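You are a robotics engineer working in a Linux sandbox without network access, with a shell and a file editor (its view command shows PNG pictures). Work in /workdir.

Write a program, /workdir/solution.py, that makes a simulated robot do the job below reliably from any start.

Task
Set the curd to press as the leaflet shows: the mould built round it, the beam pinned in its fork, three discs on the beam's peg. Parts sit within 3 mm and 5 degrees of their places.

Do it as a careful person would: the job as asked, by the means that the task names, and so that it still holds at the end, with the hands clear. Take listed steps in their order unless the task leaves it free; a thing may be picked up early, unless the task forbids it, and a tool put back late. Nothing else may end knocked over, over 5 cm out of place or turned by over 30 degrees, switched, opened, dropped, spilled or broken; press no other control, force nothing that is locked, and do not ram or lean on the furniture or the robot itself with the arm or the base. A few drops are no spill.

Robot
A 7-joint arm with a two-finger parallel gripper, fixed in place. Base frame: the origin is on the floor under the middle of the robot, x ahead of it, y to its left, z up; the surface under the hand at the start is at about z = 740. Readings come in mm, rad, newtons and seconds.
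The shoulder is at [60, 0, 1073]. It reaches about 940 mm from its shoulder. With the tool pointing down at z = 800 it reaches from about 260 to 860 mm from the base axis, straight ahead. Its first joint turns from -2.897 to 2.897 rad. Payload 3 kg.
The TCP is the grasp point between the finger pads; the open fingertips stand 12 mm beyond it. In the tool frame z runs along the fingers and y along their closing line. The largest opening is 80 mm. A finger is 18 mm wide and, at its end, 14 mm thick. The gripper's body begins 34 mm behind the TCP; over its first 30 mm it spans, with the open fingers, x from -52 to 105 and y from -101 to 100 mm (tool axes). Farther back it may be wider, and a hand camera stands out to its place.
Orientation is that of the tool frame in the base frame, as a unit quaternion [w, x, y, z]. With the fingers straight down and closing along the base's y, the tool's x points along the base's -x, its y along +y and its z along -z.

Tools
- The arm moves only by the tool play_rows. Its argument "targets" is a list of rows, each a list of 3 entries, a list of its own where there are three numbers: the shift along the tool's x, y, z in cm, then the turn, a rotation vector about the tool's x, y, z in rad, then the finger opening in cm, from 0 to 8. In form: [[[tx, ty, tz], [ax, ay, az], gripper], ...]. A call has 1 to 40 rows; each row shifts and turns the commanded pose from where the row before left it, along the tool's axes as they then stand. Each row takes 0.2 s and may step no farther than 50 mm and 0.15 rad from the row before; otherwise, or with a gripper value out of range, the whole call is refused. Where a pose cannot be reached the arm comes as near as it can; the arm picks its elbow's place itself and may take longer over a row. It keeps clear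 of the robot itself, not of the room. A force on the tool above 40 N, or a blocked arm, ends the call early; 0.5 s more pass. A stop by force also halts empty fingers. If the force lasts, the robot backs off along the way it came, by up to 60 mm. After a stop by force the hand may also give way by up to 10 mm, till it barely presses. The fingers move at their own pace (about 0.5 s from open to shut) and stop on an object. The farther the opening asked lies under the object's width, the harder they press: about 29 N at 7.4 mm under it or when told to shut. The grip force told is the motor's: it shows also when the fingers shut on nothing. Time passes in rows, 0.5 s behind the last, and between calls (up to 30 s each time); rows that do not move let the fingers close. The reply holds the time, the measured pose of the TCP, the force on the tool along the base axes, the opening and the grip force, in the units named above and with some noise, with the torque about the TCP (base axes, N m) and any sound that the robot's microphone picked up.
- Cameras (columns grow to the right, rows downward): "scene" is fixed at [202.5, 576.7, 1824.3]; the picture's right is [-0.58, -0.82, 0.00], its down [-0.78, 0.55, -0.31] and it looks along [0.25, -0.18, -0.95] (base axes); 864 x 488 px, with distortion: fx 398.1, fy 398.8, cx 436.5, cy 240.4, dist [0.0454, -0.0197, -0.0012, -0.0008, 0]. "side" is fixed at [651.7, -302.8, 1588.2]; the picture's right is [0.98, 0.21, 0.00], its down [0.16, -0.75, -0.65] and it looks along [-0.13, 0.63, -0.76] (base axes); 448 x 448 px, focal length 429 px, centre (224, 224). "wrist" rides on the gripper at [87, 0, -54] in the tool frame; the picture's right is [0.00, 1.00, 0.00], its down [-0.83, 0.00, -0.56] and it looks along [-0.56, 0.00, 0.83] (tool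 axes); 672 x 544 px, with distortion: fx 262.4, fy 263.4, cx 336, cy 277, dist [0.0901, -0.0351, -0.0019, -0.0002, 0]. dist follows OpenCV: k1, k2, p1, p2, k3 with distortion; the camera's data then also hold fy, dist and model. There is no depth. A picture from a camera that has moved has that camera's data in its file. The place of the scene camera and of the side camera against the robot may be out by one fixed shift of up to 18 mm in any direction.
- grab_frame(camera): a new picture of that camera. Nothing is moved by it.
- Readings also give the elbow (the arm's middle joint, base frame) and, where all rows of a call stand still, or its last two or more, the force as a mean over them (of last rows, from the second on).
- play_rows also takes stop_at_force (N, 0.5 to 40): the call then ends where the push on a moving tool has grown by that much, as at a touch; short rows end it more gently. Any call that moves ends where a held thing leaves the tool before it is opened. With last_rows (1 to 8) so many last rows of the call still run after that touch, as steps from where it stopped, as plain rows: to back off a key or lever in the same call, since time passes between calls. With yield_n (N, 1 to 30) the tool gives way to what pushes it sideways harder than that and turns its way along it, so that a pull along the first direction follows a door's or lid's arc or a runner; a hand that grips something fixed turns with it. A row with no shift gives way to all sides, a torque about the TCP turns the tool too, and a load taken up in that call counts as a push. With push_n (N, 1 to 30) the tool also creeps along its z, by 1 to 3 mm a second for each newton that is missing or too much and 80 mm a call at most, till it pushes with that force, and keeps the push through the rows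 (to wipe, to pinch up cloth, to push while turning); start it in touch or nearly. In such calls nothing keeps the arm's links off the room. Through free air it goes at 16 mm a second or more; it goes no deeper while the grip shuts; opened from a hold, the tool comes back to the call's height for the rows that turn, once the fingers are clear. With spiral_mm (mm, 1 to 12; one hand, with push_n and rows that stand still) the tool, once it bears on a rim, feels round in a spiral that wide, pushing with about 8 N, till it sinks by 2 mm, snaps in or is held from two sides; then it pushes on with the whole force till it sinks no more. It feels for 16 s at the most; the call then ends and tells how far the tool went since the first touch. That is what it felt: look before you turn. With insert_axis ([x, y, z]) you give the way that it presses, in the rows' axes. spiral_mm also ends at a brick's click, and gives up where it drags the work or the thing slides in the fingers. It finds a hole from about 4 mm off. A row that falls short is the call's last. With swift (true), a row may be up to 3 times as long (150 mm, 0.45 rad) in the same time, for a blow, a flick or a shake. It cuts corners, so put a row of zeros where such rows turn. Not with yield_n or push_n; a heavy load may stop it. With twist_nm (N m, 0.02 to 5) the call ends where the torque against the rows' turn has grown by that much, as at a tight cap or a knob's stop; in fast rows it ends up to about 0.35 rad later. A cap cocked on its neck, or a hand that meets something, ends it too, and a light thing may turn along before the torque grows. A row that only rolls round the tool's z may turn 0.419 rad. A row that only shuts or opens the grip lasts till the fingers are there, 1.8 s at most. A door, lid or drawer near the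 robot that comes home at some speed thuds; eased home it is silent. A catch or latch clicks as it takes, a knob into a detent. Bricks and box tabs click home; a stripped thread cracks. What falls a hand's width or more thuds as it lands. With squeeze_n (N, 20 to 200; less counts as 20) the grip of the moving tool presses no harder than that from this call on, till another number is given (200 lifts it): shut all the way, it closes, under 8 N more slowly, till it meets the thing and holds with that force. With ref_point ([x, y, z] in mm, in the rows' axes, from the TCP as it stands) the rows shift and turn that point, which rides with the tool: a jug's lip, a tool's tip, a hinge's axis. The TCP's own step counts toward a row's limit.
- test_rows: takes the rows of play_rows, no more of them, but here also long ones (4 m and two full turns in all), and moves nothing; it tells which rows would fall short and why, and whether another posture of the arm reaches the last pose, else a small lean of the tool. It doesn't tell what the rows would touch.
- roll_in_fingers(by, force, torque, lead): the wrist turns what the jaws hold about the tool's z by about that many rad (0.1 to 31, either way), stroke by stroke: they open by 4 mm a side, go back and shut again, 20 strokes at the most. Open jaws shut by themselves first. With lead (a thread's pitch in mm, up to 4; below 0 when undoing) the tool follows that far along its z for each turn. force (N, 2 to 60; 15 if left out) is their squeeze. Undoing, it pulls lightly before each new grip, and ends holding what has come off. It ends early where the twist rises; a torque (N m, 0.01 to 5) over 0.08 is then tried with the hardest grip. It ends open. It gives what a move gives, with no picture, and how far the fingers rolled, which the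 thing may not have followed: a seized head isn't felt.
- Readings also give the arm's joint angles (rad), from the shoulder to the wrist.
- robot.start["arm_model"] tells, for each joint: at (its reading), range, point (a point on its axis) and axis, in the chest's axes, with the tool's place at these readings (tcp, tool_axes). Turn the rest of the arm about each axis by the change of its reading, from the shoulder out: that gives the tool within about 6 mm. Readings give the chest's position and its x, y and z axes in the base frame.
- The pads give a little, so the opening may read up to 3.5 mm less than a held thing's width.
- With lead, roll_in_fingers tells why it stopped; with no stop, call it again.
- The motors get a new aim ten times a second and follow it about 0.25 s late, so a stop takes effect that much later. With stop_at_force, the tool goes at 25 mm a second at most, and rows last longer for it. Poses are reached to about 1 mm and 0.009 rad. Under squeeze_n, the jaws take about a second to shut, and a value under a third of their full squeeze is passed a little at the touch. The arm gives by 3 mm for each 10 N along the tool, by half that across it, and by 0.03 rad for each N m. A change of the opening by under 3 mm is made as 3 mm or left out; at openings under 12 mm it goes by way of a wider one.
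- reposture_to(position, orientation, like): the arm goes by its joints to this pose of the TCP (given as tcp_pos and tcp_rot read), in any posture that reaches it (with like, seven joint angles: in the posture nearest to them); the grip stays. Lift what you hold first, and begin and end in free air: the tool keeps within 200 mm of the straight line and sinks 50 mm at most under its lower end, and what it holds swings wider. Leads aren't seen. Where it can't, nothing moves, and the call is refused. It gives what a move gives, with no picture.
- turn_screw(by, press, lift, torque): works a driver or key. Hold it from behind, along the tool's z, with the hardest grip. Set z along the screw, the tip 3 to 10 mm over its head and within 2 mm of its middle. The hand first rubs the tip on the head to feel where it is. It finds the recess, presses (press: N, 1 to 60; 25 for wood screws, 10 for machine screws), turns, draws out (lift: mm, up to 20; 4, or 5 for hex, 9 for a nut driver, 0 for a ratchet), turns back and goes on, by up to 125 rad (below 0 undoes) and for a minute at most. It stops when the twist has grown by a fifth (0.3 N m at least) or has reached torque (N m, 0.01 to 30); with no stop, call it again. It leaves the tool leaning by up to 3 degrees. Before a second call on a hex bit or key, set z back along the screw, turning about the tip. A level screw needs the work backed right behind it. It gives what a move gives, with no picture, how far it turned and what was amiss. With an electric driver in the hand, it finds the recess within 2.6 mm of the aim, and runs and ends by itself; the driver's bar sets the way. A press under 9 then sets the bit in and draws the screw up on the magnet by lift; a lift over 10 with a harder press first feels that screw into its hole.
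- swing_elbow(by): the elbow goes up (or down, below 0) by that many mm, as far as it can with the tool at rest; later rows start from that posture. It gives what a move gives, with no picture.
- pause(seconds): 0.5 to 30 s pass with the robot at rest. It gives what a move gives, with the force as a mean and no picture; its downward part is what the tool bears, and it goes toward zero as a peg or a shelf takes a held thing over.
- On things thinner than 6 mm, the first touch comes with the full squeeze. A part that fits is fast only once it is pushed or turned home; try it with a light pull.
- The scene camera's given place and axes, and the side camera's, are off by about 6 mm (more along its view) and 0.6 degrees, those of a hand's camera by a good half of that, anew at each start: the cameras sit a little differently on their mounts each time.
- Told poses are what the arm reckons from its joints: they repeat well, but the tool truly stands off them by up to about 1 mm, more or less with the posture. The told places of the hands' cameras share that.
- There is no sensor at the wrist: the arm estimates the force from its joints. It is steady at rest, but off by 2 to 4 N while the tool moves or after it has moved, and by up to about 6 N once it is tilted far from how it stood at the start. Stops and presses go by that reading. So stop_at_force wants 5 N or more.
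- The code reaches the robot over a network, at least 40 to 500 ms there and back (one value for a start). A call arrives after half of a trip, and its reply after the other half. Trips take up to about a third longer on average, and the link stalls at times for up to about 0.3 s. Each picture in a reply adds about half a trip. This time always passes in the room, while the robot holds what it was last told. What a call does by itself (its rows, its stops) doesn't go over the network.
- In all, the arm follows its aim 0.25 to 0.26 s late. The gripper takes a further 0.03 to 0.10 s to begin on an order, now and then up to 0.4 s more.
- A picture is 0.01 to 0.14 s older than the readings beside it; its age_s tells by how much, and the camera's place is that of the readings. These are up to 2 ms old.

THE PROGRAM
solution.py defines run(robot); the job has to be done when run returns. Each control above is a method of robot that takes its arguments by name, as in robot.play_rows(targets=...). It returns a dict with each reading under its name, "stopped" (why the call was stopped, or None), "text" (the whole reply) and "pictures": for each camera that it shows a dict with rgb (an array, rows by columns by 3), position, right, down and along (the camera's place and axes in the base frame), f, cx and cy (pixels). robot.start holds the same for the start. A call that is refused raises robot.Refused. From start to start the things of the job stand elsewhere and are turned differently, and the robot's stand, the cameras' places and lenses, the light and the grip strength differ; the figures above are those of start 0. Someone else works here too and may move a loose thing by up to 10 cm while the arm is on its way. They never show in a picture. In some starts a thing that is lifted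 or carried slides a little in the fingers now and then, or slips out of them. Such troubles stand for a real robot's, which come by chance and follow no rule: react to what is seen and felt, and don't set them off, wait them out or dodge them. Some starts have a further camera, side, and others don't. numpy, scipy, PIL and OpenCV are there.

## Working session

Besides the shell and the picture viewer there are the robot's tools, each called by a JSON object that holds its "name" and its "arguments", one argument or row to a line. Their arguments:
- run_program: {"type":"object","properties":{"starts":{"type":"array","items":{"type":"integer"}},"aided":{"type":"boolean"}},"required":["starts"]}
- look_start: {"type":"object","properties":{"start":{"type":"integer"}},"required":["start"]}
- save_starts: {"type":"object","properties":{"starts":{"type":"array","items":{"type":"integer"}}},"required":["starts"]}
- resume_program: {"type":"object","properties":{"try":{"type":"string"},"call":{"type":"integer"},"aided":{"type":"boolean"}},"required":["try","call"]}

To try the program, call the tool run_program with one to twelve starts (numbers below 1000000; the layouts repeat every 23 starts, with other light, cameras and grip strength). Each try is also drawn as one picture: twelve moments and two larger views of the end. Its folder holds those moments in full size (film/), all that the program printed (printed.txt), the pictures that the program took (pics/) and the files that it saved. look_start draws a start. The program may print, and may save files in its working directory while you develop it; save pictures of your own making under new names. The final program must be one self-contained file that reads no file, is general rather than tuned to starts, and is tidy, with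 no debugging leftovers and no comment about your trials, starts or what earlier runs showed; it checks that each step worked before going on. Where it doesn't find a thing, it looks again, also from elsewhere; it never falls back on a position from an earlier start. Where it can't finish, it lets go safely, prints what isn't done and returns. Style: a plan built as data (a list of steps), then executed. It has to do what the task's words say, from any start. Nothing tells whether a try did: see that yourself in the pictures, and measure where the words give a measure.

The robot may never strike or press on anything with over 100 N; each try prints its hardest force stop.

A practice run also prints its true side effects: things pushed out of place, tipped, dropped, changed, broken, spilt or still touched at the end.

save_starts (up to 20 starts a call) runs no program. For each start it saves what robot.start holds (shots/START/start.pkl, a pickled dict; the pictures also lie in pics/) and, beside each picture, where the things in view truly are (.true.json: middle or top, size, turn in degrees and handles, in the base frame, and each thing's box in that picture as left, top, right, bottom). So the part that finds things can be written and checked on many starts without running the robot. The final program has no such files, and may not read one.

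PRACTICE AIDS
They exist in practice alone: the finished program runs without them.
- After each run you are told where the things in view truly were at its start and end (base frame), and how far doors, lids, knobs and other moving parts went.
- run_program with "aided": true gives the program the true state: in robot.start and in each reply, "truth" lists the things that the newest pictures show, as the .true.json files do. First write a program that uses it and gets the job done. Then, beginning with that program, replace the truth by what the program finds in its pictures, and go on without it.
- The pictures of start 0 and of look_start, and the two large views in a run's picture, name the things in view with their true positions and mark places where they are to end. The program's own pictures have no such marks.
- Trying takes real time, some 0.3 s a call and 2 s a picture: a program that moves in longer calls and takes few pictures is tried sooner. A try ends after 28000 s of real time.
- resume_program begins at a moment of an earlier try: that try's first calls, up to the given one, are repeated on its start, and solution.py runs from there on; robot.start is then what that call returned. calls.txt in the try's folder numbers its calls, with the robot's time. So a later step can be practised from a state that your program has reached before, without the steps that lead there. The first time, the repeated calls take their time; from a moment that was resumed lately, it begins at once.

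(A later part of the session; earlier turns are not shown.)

```bash
cd /workdir; cat src/e_*.py src/f_*.py
```

```text
# ---------------------------------------------------------------- the arm

DOWN = frame(rot=np.diag([-1.0, 1, -1]))
UP = np.array([0, 0, 1.0])
MAX_ROWS = 40


class Trouble(Exception):
    """Something did not go as planned; the text says what."""


class Linkage:
    """The arm's geometry: which poses it reaches with ease, and where its links are then."""

    def __init__(self, start):
        model = start["arm_model"]
        chest = frame(start["chest position"], np.array(start["chest axes"], float).T)
        self.rest, self.range = np.array(model["at"]), np.array(model["range"])
        self.points, self.axes = apply(chest, model["point"]), unit(model["axis"]) @ chest[:3, :3].T
        self.tool = chest @ frame(model["tcp"], Rotation.from_matrix(np.array(model["tool_axes"]).T).as_matrix())
        self.shoulder = self.points[1]

    def polar(self, point):
        """Radius and bearing of a point about the first joint."""
        x, y = (point - self.shoulder)[:2]
        return np.hypot(x, y), np.arctan2(y, x)

    def split(self, tool):
        """Radius, bearing, height, heading and lean of a tool pose. The heading is the one the wrist can take."""
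        radius, bearing = self.polar(tool[:3, 3])
        middle = bearing - self.range[6].mean()
        heading = middle + wrap(yaw_of(tool @ DOWN) - middle)
        return np.r_[radius, bearing, tool[2, 3], heading, rotvec(flat(0, 0, 0, -heading) @ tool @ DOWN)]

    def join(self, values):
        radius, bearing, z, heading = values[:4]
        x, y = self.shoulder[:2] + radius * np.array([np.cos(bearing), np.sin(bearing)])
        return flat(x, y, z, heading) @ frame(rot=values[4:]) @ DOWN

    def forward(self, angles):
        """A point on each joint's axis, the axes, and the tool's pose."""
        T, points, axes = np.eye(4), [], []
        for point, axis, turn in zip(self.points, self.axes, angles - self.rest):
            points.append(apply(T, point))
            axes.append(T[:3, :3] @ axis)
            R = cv2.Rodrigues(axis * turn)[0]
            T = T @ frame(point - R @ point, R)
        return np.array(points), np.array(axes), T @ self.tool

    def may_reach(self, tool):
        """A quick test that rules out poses which are plainly too far."""
        wrist = apply(tool, (0, 0, -207)) - self.shoulder
        ahead = abs(wrist @ tool[:3, 2])
        return np.hypot(ahead, np.sqrt(wrist @ wrist - ahead ** 2) - 88) < 718

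    def posture(self, tool):
        """Joint angles with the elbow up that reach the pose, or None."""
        _, bearing, _, heading = self.split(tool)[:4]
        angles = np.array([bearing, 0.4, 0, 1.7, 0, 1.1, bearing - heading])
        moving = np.arange(7) != 2
        for _ in range(14):
            points, axes, now = self.forward(angles)
            miss = np.r_[(tool - now)[:3, 3] / 300, cv2.Rodrigues(tool[:3, :3] @ now[:3, :3].T)[0].ravel()]
            if np.abs(miss).max() < 0.003:
                return angles
            J = np.c_[np.cross(axes, now[:3, 3] - points) / 300, axes].T * moving
            step = J.T @ np.linalg.solve(J @ J.T + 1e-3 * np.eye(6), miss)
            angles = np.clip(angles + step / max(1, np.abs(step).max() / 0.7), *self.range.T)
        return None

    def strain(self, angles):
        """0 for an easy posture, growing to 1 at a joint's limit or with the arm stretched out."""
        room = np.minimum(angles - self.range[:, 0], self.range[:, 1] - angles).min()
        stretch = np.linalg.norm(self.forward(angles)[0][5] - self.shoulder)
        return max(0, 1 - room / 0.4, (stretch - 660) / 55, (270 - stretch) / 85)

    def links(self, angles):
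        """Centres and radii of balls that cover the wrist and the forearm."""
        points, axes, tool = self.forward(angles)
        wrist, forearm, side = points[5], axes[4], axes[5]
        balls = [(apply(tool, (0, 0, -z)), 49) for z in (140, 175, 210, 245)]
        balls.append(((wrist + balls[2][0]) / 2, 52))
        balls += [(wrist - back * forearm + out * side, radius) for back, out, radius in (
            (0, 0, 53), (0, 45, 55), (0, 85, 52), (55, 85, 47), (105, 75, 48), (160, 50, 56), (215, 15, 62),
            (270, 0, 62), (330, 0, 66))]
        return np.array([ball[0] for ball in balls]), np.array([ball[1] for ball in balls])

    def swing(self, a, b, pace=35.0):
        """Poses from a to b, in an arc about the first joint, about `pace` mm apart."""
        a, b = self.split(a), self.split(b)
        d = np.abs(b - a)
        length = np.linalg.norm([d[0], d[1] * max(a[0], b[0]), d[2]])
        count = int(max(length / pace, (d[3] + np.linalg.norm(d[4:])) * 300 / pace)) + 1
        return [self.join(a + (b - a) * (i + 1) / count) for i in range(count)]


def straight(a, b, pace):
    """Poses on the line from a to b, at most `pace` mm apart."""
    step = offset(b, a)
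    count = int(max(np.linalg.norm(step[:3]) / pace, np.linalg.norm(step[3:]) / min(0.1, pace / 100))) + 1
    return [nudged(a, step * (i + 1) / count) for i in range(count)]


def distance(a, b):
    return np.linalg.norm((a - b)[:3, 3])


class Arm:
    """Moves the tool. `tool` is its measured pose, `aim` the pose that the arm is holding it toward."""

    def __init__(self, robot):
        self.robot, self.linkage = robot, Linkage(robot.start)
        self.opening, self.held_width = min(robot.start["grip_width"], 80.0), 0.0
        self.read(robot.start)
        self.aim = self.tool

    def read(self, reply):
        w, x, y, z = reply["tcp_rot"]
        self.tool = frame(reply["tcp_pos"], Rotation.from_quat([x, y, z, w]).as_matrix())
        self.width, self.stopped, self.elbow = reply["grip_width"], reply["stopped"], np.array(reply["elbow"])

    def reckon(self, path, in_touch):
        """The aim after a call. Small misses are mostly friction, so only a part of them is believed."""
        if self.stopped and (not in_touch or "measured" in self.stopped):
            return self.tool
        if self.stopped:
            fine = [T for a, b in zip(path, path[1:]) for T in straight(a, b, 0.1)]
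            return min(fine, key=lambda T: distance(T, self.tool))
        miss = offset(self.tool, path[-1])
        shares = 0.3 + 0.3 * np.linalg.norm(miss[:3]), 0.2 + 40 * np.linalg.norm(miss[3:])
        return path[-1] if in_touch else nudged(path[-1], miss * np.minimum(np.repeat(shares, 3), 1))

    def play(self, poses, **options):
        """Go through the poses; tells why the arm stopped early, if it did."""
        for i in range(0, len(poses), MAX_ROWS):
            path = [self.aim] + poses[i:i + MAX_ROWS]
            steps = [inv(a) @ b for a, b in zip(path, path[1:])]
            rows = [[(step[:3, 3] / 10).tolist(), rotvec(step).tolist(), self.opening / 10] for step in steps]
            self.read(self.robot.play_rows(targets=rows, **options))
            self.aim = self.reckon(path, "stop_at_force" in options)
            if self.width < self.held_width - 3.5:
                raise Trouble("it slipped out of the fingers")
            if self.stopped:
                break
        return self.stopped

    def follow(self, poses):
        """Go through free air."""
        if self.play(poses + poses[-1:]):
            raise Trouble(f"the arm stopped on its way ({self.stopped})")

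    def move(self, target, pace=20.0, within=1.0):
        """Go straight to a pose through free air, and close in on it."""
        for _ in range(4):
            self.follow(straight(self.aim, target, pace))
            if distance(self.tool, target) < within and np.linalg.norm(offset(self.tool, target)[3:]) < 0.011 * within:
                return
        if distance(self.tool, target) > 2 * within + 2:
            raise Trouble("the arm does not reach its aim")

    def feel(self, target, near, pace=1.0, force=6.0):
        """Go toward a pose until something is in the way; tells whether the tool came within `near` of it.
        The force reading is rough, so a touch counts only when it is felt twice at the same spot."""
        for _ in range(6):
            before = self.tool
            touched = self.play(straight(self.aim, target, pace), stop_at_force=force)
            if not touched or distance(self.tool, target) < near or distance(self.tool, before) < 0.7:
                break
        return distance(self.tool, target) < near

    def grip(self, opening, **options):
        self.opening, self.held_width = float(np.clip(opening, 0, 80)), 0.0
        self.play([self.aim] * 3, **options)

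    def raise_elbow(self):
        """The elbow drifts sideways by itself; bring it back to where the plans expect it."""
        angles = self.linkage.posture(self.tool)
        if angles is not None and np.linalg.norm(self.linkage.forward(angles)[0][3] - self.elbow) > 60:
            self.read(self.robot.swing_elbow(by=200))
            self.aim = self.tool


# ---------------------------------------------------------------- grips and routes

X, Y = np.eye(3)[:2]
LEANS = np.radians([0, 8, -8, 16, -16, 25, -25, 35, -35, 45, -45])
STEEP = np.radians(np.arange(-63, 64, 7))
# The room that the fingers, the gripper's body and the arm's links need at least, and would like to have (mm).
NEED, WISH = np.array([0.8, 3.0, 5.0]), np.array([3.0, 12.0, 35.0])
CARRY_ROOM = 18.0


class Grip:
    """The tool's pose in a part's frame, the width between the pads, and how little we like it."""

    def __init__(self, pose, width, cost):
        self.pose, self.width, self.cost = pose, width, cost


def pinches(width, closing, tips, way=-UP, leans=LEANS):
    """Grips that close along `closing`, with the fingertips coming along `way` as far as one of `tips`.
    A tip is x, y, z and its cost."""
    grips = []
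    for *tip, cost in tips:
        for side in (1, -1):
            axes = frame(rot=np.array([np.cross(side * closing, way), side * closing, way]).T)
            for lean in leans:
                tcp = np.array(tip) - way * (12 * np.cos(lean) + 9.5 * abs(np.sin(lean)))
                grips.append(Grip(shifted(axes @ frame(rot=lean * Y), tcp), width,
                                  cost + (2.0 if lean < 0 else 1.5) * lean ** 2))
    return grips


GRIPS = {
    BEAKER: (pinches(51, Y, [(0, 0, 26, 0), (0, 0, 33, 0.7)])
             + pinches(49, Y, [(10, 0, z, 2) for z in (22, 32)], X, STEEP)
             + pinches(46, Y, [(0, 0, 22, 2)], UP, STEEP)),
    DRAIN: (pinches(6, Y, [(x, 52, 13.8, abs(x) / 50) for x in (0, 18, -18, 36, -36, 55, -55)])
            + pinches(6, X, [(x, y, 13.8, 0.8 + abs(y) / 60) for x in (72, -72) for y in (0, 18, -18, 35, -35)])
            + pinches(6, Y, [(x, -52, 13.8, 0.6 + abs(x) / 60) for x in (26, -26, 55, -55)])
            + pinches(26, X, [(0, -68, 8.5, 1.5)])),
    SHORT: (pinches(8, Y, [(x, 0, z, abs(abs(x) - 18) / 40 + (z - 41) / 20)
                           for x in (18, -18, 8, -8, 32, -32) for z in (41, 47)])
            + pinches(8, Y, [(x, 0, 55, 2) for x in (-18, -5)], X, STEEP)
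            + pinches(66.2, UP, [(x, -2.4, 33.1, 2) for x in (-18, -5, 5, 18)], -Y, STEEP)),
    LONG: (pinches(8, Y, [(x, 0, 46.5, abs(x) / 20) for x in (0, 14, -14, 28, -28)])
           + pinches(8, Y, [(x, 0, 50, 2) for x in (-36, -25)], X, STEEP)
           + pinches(59.3, UP, [(x, -2.4, 29.65, 2) for x in (-30, -15, 15, 30)], -Y, STEEP)),
    CURD: pinches(50, Y, [(x, 0, z, abs(x) / 20 + (z - 16) / 15) for x in (0, 10, -10, 20, -20) for z in (16, 23, 29)]),
    LID: [grip for turn in np.radians([0, 22.5, -22.5, 45, -45, 67.5, -67.5, 90])
          for grip in pinches(28, flat(0, 0, 0, turn)[:3, 0], [(0, 0, 15, 0.3 * abs(turn))])],
    PEG: (pinches(21.6, Y, [(0, 0, 22, 0), (0, 0, 29, 0.6)])
          + pinches(21.6, Y, [(8.5, 0, z, 2) for z in (26, 33)], X, STEEP)
          + pinches(21.6, Y, [(0, 0, 26, 2)], UP, STEEP)),
    BEAM: pinches(16, Y, [(x, 0, z, abs(x + 85) / 90 + (z - 4) / 10) for x in range(-100, 100, 15)
                          for z in (4, 10, 15)]),
    PIN: (pinches(18.8, X, [(0, -11.5, -7.5, 0), (0, -14, -7.5, 0.4)])
          + pinches(18.8, X, [(0, -15, 0, 2)], -Y, STEEP)),
    DISC: pinches(53, Y, [(0, 0, 2, 0), (0, 0, 5, 1), (0, 0, 7.5, 3)]),
}
ROLLS = {SHORT: (0, 0.1, -0.1), LONG: (0, 0.1, -0.1), CURD: (0, 0.1, -0.1, 0.2, -0.2),
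         DRAIN: (0, 0.1, -0.1, 0.2, -0.2, 0.3, -0.3)}


def alike(kind, pose):
    """The poses in which a thing looks and works the same."""
    count = 24 if kind.round else kind.symmetry
    return [pose @ flat(0, 0, 0, 2 * np.pi * i / count) for i in range(count)]


def room_for(shape, pose, bodies, enough=30.0):
    """How far a shape is from the table and from the bodies, up to `enough`."""
    least = min(lowest(shape, pose) - TABLE_Z, enough)
    for body in bodies:
        if least > 0:
            least = gap(shape, pose, *body, least)
    return least


def way_out(tool, bodies):
    """The direction in which the hand gets past all that overhangs: up or else backward, per mm of height."""
    roofs = [body for body in bodies if lowest(*body) > tool[2, 3] + 40]
    for way in UP, tool[:3, 2] / tool[2, 2]:
        if all(gap(shape, shifted(T, way * height), *roof, 9) > 8
               for roof in roofs for height in range(20, 260, 25) for shape, T in hand_bodies(tool, 80)):
            return way
    return None


class Move:
    """A way to take a part from the pose `source` to the pose `goal`: it is gripped at `pick`, from `opening`."""

    def __init__(self, cost=np.inf, grip=None, source=None, pick=None, opening=0.0, goal=None):
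        self.cost, self.grip, self.source, self.pick, self.opening, self.goal = cost, grip, source, pick, opening, goal


class Planner:
    """Finds poses and ways that the arm can take without touching anything."""

    def __init__(self, linkage):
        self.linkage = linkage

    def link_room(self, angles, bodies):
        centres, radii = self.linkage.links(angles)
        heights = np.array([body.shape.centre @ body.pose[2, :3] + body.pose[2, 3] + body.shape.radius for body in bodies])
        tall = [body for body, top in zip(bodies, heights) if top + WISH[2] > (centres[:, 2] - radii).min()]
        distances = [centres[:, 2] - TABLE_Z] + [shape.depth(apply(inv(T), centres), solid=True) for shape, T in tall]
        return (np.min(distances, 0) - radii).min()

    def cost(self, tool, opening, bodies):
        """How awkward it is to come down to a pose from above; inf if it cannot be done."""
        if tool[2, 2] > -0.3 or abs(tool[2, 1]) > 0.35 or not self.linkage.may_reach(tool):
            return np.inf
        rooms = WISH.copy()
        for i, (shape, T) in zip((1, 0, 0), hand_bodies(tool, opening)):
            rooms[i] = room_for(shape, T, bodies, rooms[i])
            if rooms[i] < NEED[i]:
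                return np.inf
        if way_out(tool, bodies) is None:
            return np.inf
        angles, above = self.linkage.posture(tool), self.linkage.posture(raised(tool, 90))
        if angles is None or above is None:
            return np.inf
        rooms[2], strain = self.link_room(angles, bodies), max(self.linkage.strain(angles), self.linkage.strain(above))
        if rooms[2] < NEED[2] or strain > 1:
            return np.inf
        _, bearing, _, heading = self.linkage.split(tool)[:4]
        tight = np.clip((WISH - rooms) / (WISH - NEED), 0, 1)
        return 2 * strain ** 2 + 2 * (tight ** 2).sum() + 0.04 * (heading - bearing) ** 2

    def pick(self, kind, grip, source, bodies, play, limit):
        """The best way to close a grip on a part. With the hand rolled, the closing pads tip the part up."""
        best, bottom = Move(limit), lowest(kind.shape, source)
        around = bodies + [Body(kind, source)]
        for roll in ROLLS.get(kind, (0,)):
            extra = grip.cost + (roll != 0) + (roll / 0.2) ** 2
            for T in alike(kind, source) if extra < best.cost else ():
                tool = T @ grip.pose
                side = tool[:3, 1] * np.sign(roll)
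                pivot = frame(np.r_[tool[:2, 3] + side[:2] * grip.width / 2, bottom])
                tip = pivot @ frame(rot=np.cross(UP, side) * abs(roll)) @ inv(pivot)
                opening = min(80, grip.width + 2 * (play + (tool[2, 3] + 10 - bottom) * abs(roll)))
                if lowest(kind.shape, tip @ T) > bottom - 1.5:
                    cost = extra + self.cost(tip @ tool, opening, around)
                    if cost < best.cost:
                        best = Move(cost, grip, T, tip @ tool, opening)
        return best

    def transfer(self, kind, source, goals, bodies, play, run_up=np.zeros(3), limit=np.inf):
        """The best move of a part to one of the goals, which it comes to from `run_up` beside."""
        best = Move(limit)
        for grip in sorted(GRIPS[kind], key=lambda grip: grip.cost):
            move = self.pick(kind, grip, source, bodies, play, best.cost - 0.05)
            if move.grip:
                cost, goal = self.put(kind, grip, goals, bodies, play, run_up)
                if move.cost + cost < best.cost:
                    best = Move(move.cost + cost, grip, move.source, move.pick, move.opening, goal)
        return best

    def put(self, kind, grip, goals, bodies, play, run_up=np.zeros(3)):
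        """(cost, pose) of the goal at which a part held in the grip is left most easily."""
        return min(((max(self.cost(shifted(T @ grip.pose, share * run_up), min(grip.width + 2 * play, 80),
                                   bodies + [Body(kind, goal)]) for share in range(1 + run_up.any())), T)
                    for goal in goals for T in alike(kind, goal)), key=lambda pair: pair[0], default=(np.inf, None))

    def free(self, tool, opening, bodies, load=None):
        """Whether the tool, with the (shape, pose in the tool's frame) it carries, can pass through this pose."""
        if load and room_for(load[0], tool @ load[1], bodies) < CARRY_ROOM:
            return False
        if any(room_for(shape, T, bodies, CARRY_ROOM) < CARRY_ROOM for shape, T in hand_bodies(tool, opening)):
            return False
        angles = self.linkage.posture(tool)
        return angles is not None and self.linkage.strain(angles) < 1 and self.link_room(angles, bodies) > CARRY_ROOM

    def route(self, start, end, opening, bodies, load=None):
        """Poses that lead up, across at the lowest height that is free, and down to the end."""
        for detour in (False, True):
            for z in np.arange(max(start[2, 3], end[2, 3]), TABLE_Z + 500, 20.0):
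                stops = [raised(T, z - T[2, 3]) for T in (start, end)]
                if detour:
                    stops[1:1] = [self.linkage.join(np.r_[520, self.linkage.split(T)[1:]]) for T in stops]
                across = [T for a, b in zip(stops, stops[1:]) for T in self.linkage.swing(a, b)]
                if all(self.free(T, opening, bodies, load) for T in across[::3] + across[1::3] + across[2::3]):
                    return straight(start, stops[0], 25) + stops[:1] + across + stops[-1:] + straight(stops[-1], end, 25)
        raise Trouble("there is no free way for the arm")
```

```bash
cd /workdir; cat src/g_*.py src/h_*.py
```

```text
# ---------------------------------------------------------------- what is where

KIT = ((BEAM, 1), (DRAIN, 1), (RACK, 1), (REST, 1), (LID, 1), (CURD, 1), (BEAKER, 1), (DISC, 3), (PEG, 1))
FOUND = {CURD: 0.6, BEAKER: 0.3, DISC: 0.55, BEAM: 0.52}
ANCHOR = (1.0, 1.0, 0.7, 0.003, 0.003, 0.003)


def found(kind, score):
    return score > FOUND.get(kind, 0.42)


def camera_over(point, heading, tilt, away):
    """The tool pose from which the camera looks at a point, tilted from straight down toward `heading`."""
    camera = flat(*point, heading) @ frame(rot=-tilt * Y) @ DOWN @ flat(0, 0, -away, np.pi / 2)
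    return camera @ inv(CAMERA)


def without(bodies, *some):
    return [body for body in bodies if body not in some]


def built_from(kind, bodies):
    """The built thing of a kind, and all that was built after it."""
    built = [body for body in bodies if body.built]
    return built[[body.kind for body in built].index(kind):]


class Room:
    """The things on the table as the hand camera has shown them, and the arm's way among them."""

    def __init__(self, robot):
        self.robot, self.arm = robot, Arm(robot)
        self.planner = Planner(self.arm.linkage)
        self.bodies, self.mount, self.table, self.rim = [], np.eye(4), None, None
        self.held, self.in_hand, self.skew = None, np.eye(4), np.eye(4)

    def others(self, *bodies):
        return without(self.bodies, *bodies)

    def travel(self, target):
        load = self.held and (self.held.shape, self.in_hand)
        self.arm.follow(self.planner.route(self.arm.aim, target, self.arm.opening, self.others(self.held), load))
        self.arm.raise_elbow()
        if distance(self.arm.tool, target) > 3:
            self.arm.move(target, within=3.0)

    def look(self):
        picture = self.robot.grab_frame(camera="wrist")["pictures"]["wrist"]
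        view = View(picture, self.arm.width, self.mount, self.table)
        self.skew = np.eye(4)
        if self.held:
            self.held.pose = view.tool @ self.in_hand
        return view

    def anchor(self, view, base):
        """Correct a view by all that is built, and then by the base kind and what is built on that."""
        for kind in dict.fromkeys((PRESS, base)):
            parts = built_from(kind, self.bodies)
            pose = parts[0].pose
            skew = pose @ inv(refine(Group(parts, pose), pose, [view], self.others(*parts), ANCHOR, (4, 3, 2, 2)))
            view.correct(skew)
            self.skew = skew @ self.skew
        if self.held:
            self.held.pose = view.tool @ self.in_hand
        return view

    def look_at(self, point, turns, away, tilts=(0.45, 0.2, 0.7, 0.0, -0.25, 0.9)):
        """Pictures of a point from as many sides as there are turns (rad), where the arm can get there."""
        bearing, views = self.arm.linkage.polar(point)[1], []
        for turn in turns:
            poses = (camera_over(point, bearing + turn, tilt, away + more) for more in (0, 40, 80, 140) for tilt in tilts)
            pose = next((T for T in poses if self.planner.free(T, self.arm.opening, self.bodies)
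                         and way_out(T, self.bodies) is UP), None)
            if pose is not None:
                self.travel(pose)
                views.append(self.look())
        return views

    def table_bearings(self):
        """The first and last bearing under which the fixed camera shows table within reach."""
        view = View(self.robot.start["pictures"]["scene"])
        view.table = table_colour([view])
        bearings = np.radians(np.arange(-150, 151, 2))
        pixels = view.project(np.array([[self.arm.linkage.join(np.r_[r, bearing, TABLE_Z, 0, 0, 0, 0])[:3, 3]
                                         for r in range(250, 860, 20)] for bearing in bearings]))
        shown = bearings[((view.sample(pixels, view.colour("table")) > 0.5) & view.inside(pixels)).sum(1) > 2]
        return (shown[0], shown[-1]) if len(shown) > 20 else (bearings[30], bearings[-30])

    def sweep(self, stops):
        """Pictures of the whole table from high above it: out along it, and back with the camera turned."""
        first, last = self.table_bearings()
        bearings = np.linspace(first + 0.2, last - 0.2, stops)
        if self.arm.linkage.polar(self.arm.tool[:3, 3])[1] > bearings.mean():
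            bearings = bearings[::-1]
        views = []
        for radius, turn, tilt, order in ((645, 0, 0.3, 1), (620, np.pi / 2, 0, -1)):
            for bearing in bearings[::order]:
                point = self.arm.linkage.join(np.r_[radius, bearing, TABLE_Z, 0, 0, 0, 0])[:3, 3]
                self.travel(camera_over(point, bearing + turn, tilt, 400 / np.cos(tilt)))
                views.append(self.look())
        return views

    def search(self, views, centre=None, reach=0):
        eyes = np.array([view.eye[:2] for view in views])
        low, high = (eyes.min(0) - 450, eyes.max(0) + 450) if centre is None else (centre - reach, centre + reach)
        return Search(views, (*low[:2], *high[:2]), self.bodies)

    def survey(self):
        """Find the press, learn from it how the camera sits on the hand, and find the rest."""
        self.arm.grip(80)
        views = []
        for stops in (5, 8):
            views += self.sweep(stops)
            self.table = table_colour(views)
            for view in views:
                view.table = self.table
            for _, pose in self.search(views).candidates(PRESS, number=2):
                pose, self.mount = calibrate(PRESS.shape, pose, views, [], np.eye(4))
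                if evidence(PRESS, pose, views, []) > 0.6:
                    self.bodies.append(Body(PRESS, pose, built=True))
                    return self.take_stock(views)
        raise Trouble("the press is not to be seen")

    def take_stock(self, views):
        press = self.bodies[0]
        self.bodies += [Body(LEAFLET, pose) for score, pose in self.search(views).leaflet()[:1] if score > 0.55]
        views += self.look_at(apply(press.pose, (-40, -20, PLINTH_Z)), (2.9, 1.5, 0, -1.3), 270)
        search = self.search(views)
        missing = [kind for kind, count in KIT
                   for _ in range(count - self.gather(search, kind, count, contents=CONTENTS.get(kind, ())))]
        self.rim = search.table_rim()
        press.pose, self.mount = calibrate(PRESS.shape, press.pose, views, self.others(press), self.mount)
        for kind in missing:
            self.find(kind, contents=CONTENTS.get(kind, ()))

    def gather(self, search, kind, count=1, lies=(UPRIGHT,), contents=()):
        """Add up to `count` things of a kind, with what they hold, to the known ones; tells how many."""
        fits, taken = search.candidates(kind, lies, TABLE_Z, count + 2, contents), 0
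        if not contents:
            fits = sorted((search.polish(kind, pose) for score, pose in fits if score > 0.25), key=lambda fit: -fit[0])
        for score, pose in fits:
            apart = all(distance(pose, body.pose) > 15 for body in self.bodies if body.kind is kind)
            if taken < count and apart and found(kind, score):
                taken += 1
                holder = Body(kind, pose)
                for body in [holder] + [Body(member, pose @ T, holder=holder) for member, T in contents]:
                    self.bodies.append(body)
                    search.add(body)
        return taken

    def find(self, kind, near=None, contents=()):
        """Look for a thing round the place where it was, and then all over the table."""
        lies = LIES.get(kind, [UPRIGHT])
        if near is not None:
            point = np.r_[near[:2], TABLE_Z]
            search = self.search(self.look_at(point, (0, 1.5, -1.2), 340), point, 150 + kind.shape.radius)
            if self.gather(search, kind, 1, lies, contents):
                return
        if not self.gather(self.search(self.sweep(7)), kind, 1, lies, contents):
            raise Trouble(f"the {kind.name} is not to be seen")

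    def free_spots(self, radius, bodies, near):
        """The three handiest places on the table where a thing of that radius leaves room for the hand."""
        low, high = self.rim.min(0), self.rim.max(0)
        spots = np.array([(x, y, TABLE_Z) for x in np.arange(low[0], high[0], 15) for y in np.arange(low[1], high[1], 15)
                          if cv2.pointPolygonTest(self.rim, (float(x), float(y)), True) > radius + 10])
        spare = np.min([shape.depth(apply(inv(T), spots + height * UP), solid=True) - radius - 0.4 * height
                        for shape, T in bodies for height in (5, 50, 190)], 0)
        reach = np.array([self.arm.linkage.polar(spot)[0] for spot in spots])
        worth = np.minimum(spare, 50) - 0.25 * np.maximum(np.abs(reach - 550) - 70, 0)
        worth -= 0.02 * np.linalg.norm(spots - near, axis=1)
        worth[spare < 8] = -np.inf
        chosen = []
        while len(chosen) < 3 and np.isfinite(worth).any():
            chosen.append(spots[worth.argmax()])
            worth[np.linalg.norm(spots - chosen[-1], axis=1) < 70] = -np.inf
        return chosen


# ---------------------------------------------------------------- the plan


class Leg:
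    """A stretch of a part's way in. It ends `height` mm before the part's place, with the end by the fingers
    dipped by `dip` (rad) and the part shifted toward that end by `shift`. Where a rim is in the way, spots
    `grid` mm apart are tried round it. A leg with `snug` ends at a touch, and later legs keep to that spot."""

    def __init__(self, height, grid=(9, 9), dip=0.0, shift=0.0, snug=False, force=6.0):
        self.height, self.grid, self.dip, self.shift, self.snug, self.force = height, grid, dip, shift, snug, force

    def spots(self):
        steps = [np.arange(-int(3.3 / step), int(3.3 / step) + 1) * step for step in self.grid]
        spots = sorted(np.stack(np.meshgrid(*steps), -1).reshape(-1, 2), key=np.linalg.norm)
        return spots[1:5] + spots[:21] if len(spots) > 1 else []


class Step:
    """Bring a part of a kind to the pose `at` in the frame of the built thing of the kind `base`.
    It comes in against the z of `axes` from `rim` mm away, by its legs."""

    def __init__(self, text, kind, base, at, rim, legs, axes=UPRIGHT, tight=False, tolerance=2.3):
        self.text, self.kind, self.base, self.at, self.rim, self.legs = text, kind, base, at, rim, legs
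        self.axes, self.tight, self.tolerance = axes, tight, tolerance

    def place(self, bodies):
        return built_from(self.base, bodies)[0].pose @ self.at


HOME = -3.5
CORNER_FIRST = [Leg(7, (2.5, 0.5), 0.09, -1.8), Leg(7, dip=0.09, shift=3.5, snug=True), Leg(2.9), Leg(HOME)]
SLOT_BY_SLOT = [Leg(50, (9, 0.55), 0.06, 2), Leg(37, dip=0.06), Leg(22, (0.5, 9), 0.06), Leg(18), Leg(HOME)]
PLAN = [
    Step("beaker into its recess", BEAKER, PRESS, flat(0, RECESS_Y, RECESS_Z), 8, [Leg(HOME, (1.6, 1.6))]),
    Step("drain board onto the plinth", DRAIN, PRESS, flat(0, 0, PLINTH_Z), 7, [Leg(HOME, (1.1, 1.1))]),
    *(Step(f"short board into the {side} groove", SHORT, DRAIN, flat(x, 0, GROOVE_Z, np.pi / 2), 21, CORNER_FIRST,
           tight=True) for side, x in (("inner", -GROOVE_X), ("outer", GROOVE_X))),
    Step("curd between the boards", CURD, DRAIN, flat(0, 0, FLOOR_Z), 60, [Leg(HOME, (1.5, 9))]),
    *(Step(f"long board onto the {side} slots", LONG, DRAIN, flat(0, y, FLOOR_Z), 62, SLOT_BY_SLOT, tight=True)
      for side, y in (("far", SLOT_Y), ("near", -SLOT_Y))),
    Step("pressing board onto the curd", LID, DRAIN, flat(0, 0, FLOOR_Z + CURD_H), 16, [Leg(HOME, (1.0, 1.0))]),
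    Step("pressing peg into its socket", PEG, LID, flat(0, 0, LID_H - SPIGOT_H), 13, [Leg(HOME, (1.4, 1.4))],
         tight=True),
    Step("beam into the fork", BEAM, PRESS, frame(HINGE - BEAM_HOLE), 31, [Leg(20, (9, 0.7)), Leg(-1)], tolerance=1.7),
    Step("hinge pin through fork and beam", PIN, PRESS, frame(HINGE - FORK_HALF * Y), PIN_SHANK,
         [Leg(22, (1.5, 1.5), force=12), Leg(-5, force=26)], axes=frame(rot=np.pi / 2 * X), tight=True),
    *(Step(f"disc {i + 1} onto the beam's peg", DISC, BEAM, flat(BEAM_PEG_X, 0, BEAM_H + i * DISC_H),
           BEAM_PEG_H - i * DISC_H, [Leg(HOME, (1.5, 1.5))], tight=True, tolerance=3.5) for i in range(3)),
]
PARK = Step("onto the table", None, PRESS, UPRIGHT, 6, [Leg(HOME)])


# ---------------------------------------------------------------- carrying it out

PLAY = 5.0  # The fingers open by this much on each side of a part.
GENTLE = (BEAKER, CURD)
AWKWARD = 4.0
IN_HAND, SLID = (0.5, 0.5, 0.5, 0.004, 0.004, 0.004), (5.0, 0.5, 5.0, 0.004, 0.15, 0.004)
IN_PLACE = (3.0, 3.0, 2.0, 0.03, 0.03, 0.04)


def lie_of(body):
    """The index of the lie that a part is nearest to."""
    return int(np.argmax([max(T[2, :3] @ lie[2, :3] for T in alike(body.kind, body.pose)) for lie in LIES[body.kind]]))


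class Job:
    """Carries out steps. `part` is the thing being worked on."""

    def __init__(self, robot):
        self.room, self.part = Room(robot), None
        self.arm, self.planner = self.room.arm, self.room.planner

    def direct(self, step, bodies):
        """The part and the move that take a step most easily; the move has no grip if none does."""
        goal, options = step.place(bodies), []
        run_up = (goal @ step.axes)[:3, 2] * step.rim * (step.axes is not UPRIGHT)
        for body in bodies:
            if body.kind is step.kind and not body.built:
                limit = min((move.cost for _, move in options), default=np.inf)
                options.append((body, self.planner.transfer(body.kind, body.pose, [goal], without(bodies, body), PLAY,
                                                            run_up, limit)))
        return min(options, key=lambda option: (option[1].grip is None, option[1].cost))

    def parking(self, body, lie):
        """Poses on free parts of the table in which a part can wait."""
        bodies = self.room.others(body)
        bodies += [Body(BEAM, bodies[0].pose @ frame(HINGE - BEAM_HOLE))]
        radius = np.linalg.norm(apply(lie, body.shape.points - body.shape.centre)[:, :2] - lie[:2, 3], axis=1).max()
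        centred = shifted(lie, -apply(lie, body.shape.centre) * (1, 1, 0))
        turns = np.linspace(0, 2 * np.pi, 1 if body.kind.round and abs(lie[2, 2]) > 0.99 else 12, endpoint=False)
        return [flat(*spot, turn) @ centred for spot in self.room.free_spots(radius, bodies, body.middle) for turn in turns]

    def detour(self, body, limit=np.inf):
        """The best move of a part to a handy place on the table, turned toward upright."""
        goals = self.parking(body, LIES[body.kind][max(lie_of(body) - 1, 0)])
        return self.planner.transfer(body.kind, body.pose, goals, self.room.others(body), PLAY, limit=limit)

    def in_the_way(self):
        """Parts that the growing press would make hard to get at, with how hard."""
        future = {Body(body.kind, body.pose, body.built): body for body in self.room.bodies}
        bodies, hard = list(future), []
        for step in PLAN:
            body, move = self.direct(step, bodies)
            if move.cost > AWKWARD:
                hard.append((future[body], move.cost))
            bodies = without(bodies, body) + [Body(body.kind, step.place(bodies), built=True)]
        return hard

    def measure(self, body, views):
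        """Fit a loose part anew, provided that the newest picture still shows it there."""
        others = self.room.others(body)
        score, pose = best_fit(body.kind, body.pose, views[-1:], others, step=4.0)
        if score < 0.45:
            raise Trouble(f"the {body.kind.name} is not where it was")
        same = [view for view in views if evidence(body.kind, pose, [view], others) > 0.7 * score]
        body.pose = refine(body.shape, pose, same, others, reaches=(3, 2, 2), prior=body.pose)

    def take(self, body, move):
        """Look at the part from above, go down beside it, grip it and lift it."""
        room, arm, views = self.room, self.arm, []
        self.part, body.pose, hold = body, move.source, inv(move.source) @ move.pick
        way = way_out(move.pick, room.bodies)
        P = apply(body.pose, body.shape.points) - move.pick[:3, 3]
        over = max(P[np.linalg.norm(P[:, :2], axis=1) < 55, 2].max() + 24, 20)
        room.travel(shifted(move.pick, way * (over + 60 if way is UP else 250)))
        arm.grip(move.opening)
        for height in (over + 60, over):
            arm.move(shifted(body.pose @ hold, way * height), within=2.0)
            views.append(room.look())
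            self.measure(body, views)
        target = body.pose @ hold
        arm.move(shifted(target, way * (over - 6)))
        if not arm.feel(target, 3.0, pace=3.0, force=7.0):
            raise Trouble(f"the fingers met something beside the {body.kind.name}")
        arm.grip(0, squeeze_n=20 if body.kind in GENTLE else 200)
        if not move.grip.width - 4 < arm.width < move.grip.width + 3:
            raise Trouble(f"the fingers did not get the {body.kind.name}")
        room.held, body.holder, arm.held_width = body, None, arm.width
        room.in_hand = frame((inv(arm.tool) @ target)[:3, 3] * (1, 0, 1)) @ inv(move.grip.pose)
        arm.move(raised(arm.aim, 20), pace=5, within=3.0)
        if way is not UP:
            arm.move(shifted(arm.aim, way * 230), within=3.0)

    def check_hand(self, view):
        """See how the part sits between the fingers: as it was taken, or slid."""
        room, body = self.room, self.room.held
        others = room.others(body)
        pose = refine(body.shape, body.pose, [view], others, IN_HAND, (3, 2, 2), view.tool)
        score, slid = best_fit(body.kind, body.pose, [view], others, SLID, view.tool, 4.0)
        if (np.abs(apply(slid, body.shape.bounds) - apply(pose, body.shape.bounds)).max() > 2
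                and score > evidence(body.kind, pose, [view], others) + 0.04):
            pose = slid
        body.pose, room.in_hand = pose, inv(view.tool) @ pose

    def set_down(self, step, entry, goal):
        """Bring the held part before its place, line it up by sight, and feel it in."""
        room, arm, seat = self.room, self.arm, inv(entry) @ goal
        end = 1 if (seat @ inv(room.in_hand))[0, 3] >= 0 else -1

        def tool_at(leg, height, aside):
            motion = frame((end * leg.shift + aside[0], aside[1], height), end * leg.dip * Y)
            return inv(room.skew) @ entry @ motion @ seat @ inv(room.in_hand)

        def position():
            return (inv(entry) @ room.skew @ arm.tool @ room.in_hand @ inv(seat))[:3, 3]

        def go_in():
            aside = np.zeros(2)
            for leg in step.legs:
                near = 1.8 - min(leg.height, 0)
                spots, centre, depth = [], aside, np.inf
                while not arm.feel(tool_at(leg, leg.height, aside), near, force=leg.force) and not leg.snug:
                    if position()[2] < depth - 2.5:
                        spots, centre, depth = leg.spots(), aside, position()[2]
                    if not spots:
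                        return False
                    aside, above = centre + spots.pop(0), position()[2] + 2.5
                    arm.follow([shifted(arm.aim, 2.5 * entry[:3, 2]), tool_at(leg, above, aside)])
                if leg.snug:
                    aside = np.r_[position()[0] + 0.2 * end, aside[1]]
            return True

        room.skew = np.eye(4)
        room.travel(raised(tool_at(step.legs[0], step.rim + 10, (0, 0)), 15))
        for _ in range(3):
            for height in (10, 7, 7):
                arm.move(tool_at(step.legs[0], step.rim + height, (0, 0)))
                view = room.look()
                self.check_hand(view if step is PARK else room.anchor(view, step.base))
                if distance(arm.tool, tool_at(step.legs[0], step.rim + height, (0, 0))) < 1.5:
                    break
            arm.move(tool_at(step.legs[0], step.rim + 4, (0, 0)), within=0.6)
            if go_in():
                return
            arm.move(shifted(arm.aim, (step.rim + 10 - position()[2]) * entry[:3, 2]), pace=3, within=3.0)
        raise Trouble(f"the {room.held.kind.name} does not go in")

    def let_go(self):
        room, arm, body = self.room, self.arm, self.room.held
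        body.pose, room.held = room.skew @ arm.tool @ room.in_hand, None
        arm.grip(arm.width + 2 * PLAY + 1)
        self.rise()

    def rise(self):
        """Take the empty hand up until it has room to open, and open it."""
        arm, bodies = self.arm, self.room.bodies
        way = way_out(arm.tool, bodies)
        poses = [shifted(arm.aim, height * (UP if way is None else way)) for height in range(40, 300, 15)]
        clear = (T for T in poses if self.planner.free(T, 80, bodies) and way_out(T, bodies) is UP)
        arm.move(next(clear, poses[1]), pace=7, within=3.0)
        arm.grip(80)

    def inspect(self, step, body, goal):
        """Measure the part where it has been left, and count it as built if that is its place."""
        room, spot = self.room, (body.shape.centre, BEAM_HOLE)[body.kind is BEAM]
        views = []
        for turns in ((), (1.5, 0), (-1.3, 2.9)):
            views += room.look_at(apply(goal, spot), turns, 190, (0.7, 0.45, 0.9, 0.2)) if turns else [room.look()]
            if not turns:
                continue
            for view in views:
                room.anchor(view, step.base)
            score, pose = max((best_fit(body.kind, T, views, room.others(body), IN_PLACE, step=3.0)
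                               for T in (goal, body.pose)), key=lambda fit: fit[0])
            miss = np.r_[apply(pose, spot) - apply(goal, spot), offset(pose, goal)[3:]]
            self.seen = score, miss
            if score > 0.5 and np.linalg.norm(miss[:3]) < step.tolerance and np.linalg.norm(miss[3:]) < 0.06:
                body.pose = goal if step.tight else nudged(goal, offset(pose, goal) * (1, 1, 0, 0, 0, 1))
                body.built, room.bodies = True, room.others(body) + [body]
                return True
        if score < 0.5:
            raise Trouble(f"the {body.kind.name} is not in its place")
        body.pose = pose
        return False

    def park(self, goal):
        self.set_down(PARK, flat(*goal[:2, 3], TABLE_Z), goal)
        self.let_go()

    def attempt(self, step):
        """Take the step, or bring its part to where that is easier; tells whether the step is done."""
        room = self.room
        body, move = self.direct(step, room.bodies)
        detour = self.detour(body, move.cost - 2) if move.cost > AWKWARD + 2 else Move()
        if detour.grip:
            self.take(body, detour)
            self.park(detour.goal)
            return False
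        if not move.grip:
            raise Trouble(f"there is no way to grip the {step.kind.name}")
        self.take(body, move)
        self.set_down(step, step.place(room.bodies) @ step.axes, move.goal)
        self.let_go()
        return self.inspect(step, body, move.goal)

    def recover(self):
        """After trouble: put down what is still held, or else find the part again."""
        room, arm, body, self.part = self.room, self.arm, self.part, None
        if room.held and arm.width > arm.held_width - 3.5:
            grip = Grip(inv(room.in_hand), arm.width, 0)
            _, goal = self.planner.put(body.kind, grip, self.parking(body, LIES[body.kind][0]), room.others(body), PLAY)
            return self.park(goal)
        near, room.held = (arm.tool[:3, 3] if room.held or not body else body.middle), None
        arm.grip(max(arm.opening, arm.width + 2 * PLAY) if arm.opening == 0 else arm.opening)
        self.rise()
        if body:
            room.bodies.remove(body)
            room.find(body.kind, near)

    def insist(self, action, *args):
        """Repeat an action until it says that it is done, recovering from troubles on the way."""
        reason = "it does not come to sit right"
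        for _ in range(8):
            try:
                if action(*args):
                    return
            except Trouble as trouble:
                reason = str(trouble)
                self.recover()
        raise Trouble(reason)

    def make_way(self):
        """Move aside the parts that would be hard to get at later; tells whether none is left to move."""
        for body, cost in self.in_the_way():
            move = self.detour(body, cost - 1.5) if lie_of(body) == 0 and not body.holder else Move()
            if move.grip:
                self.take(body, move)
                self.park(move.goal)
        return True


def run(robot):
    job = Job(robot)
    job.room.survey()
    job.insist(job.make_way)
    for step in PLAN:
        job.insist(job.attempt, step)
```

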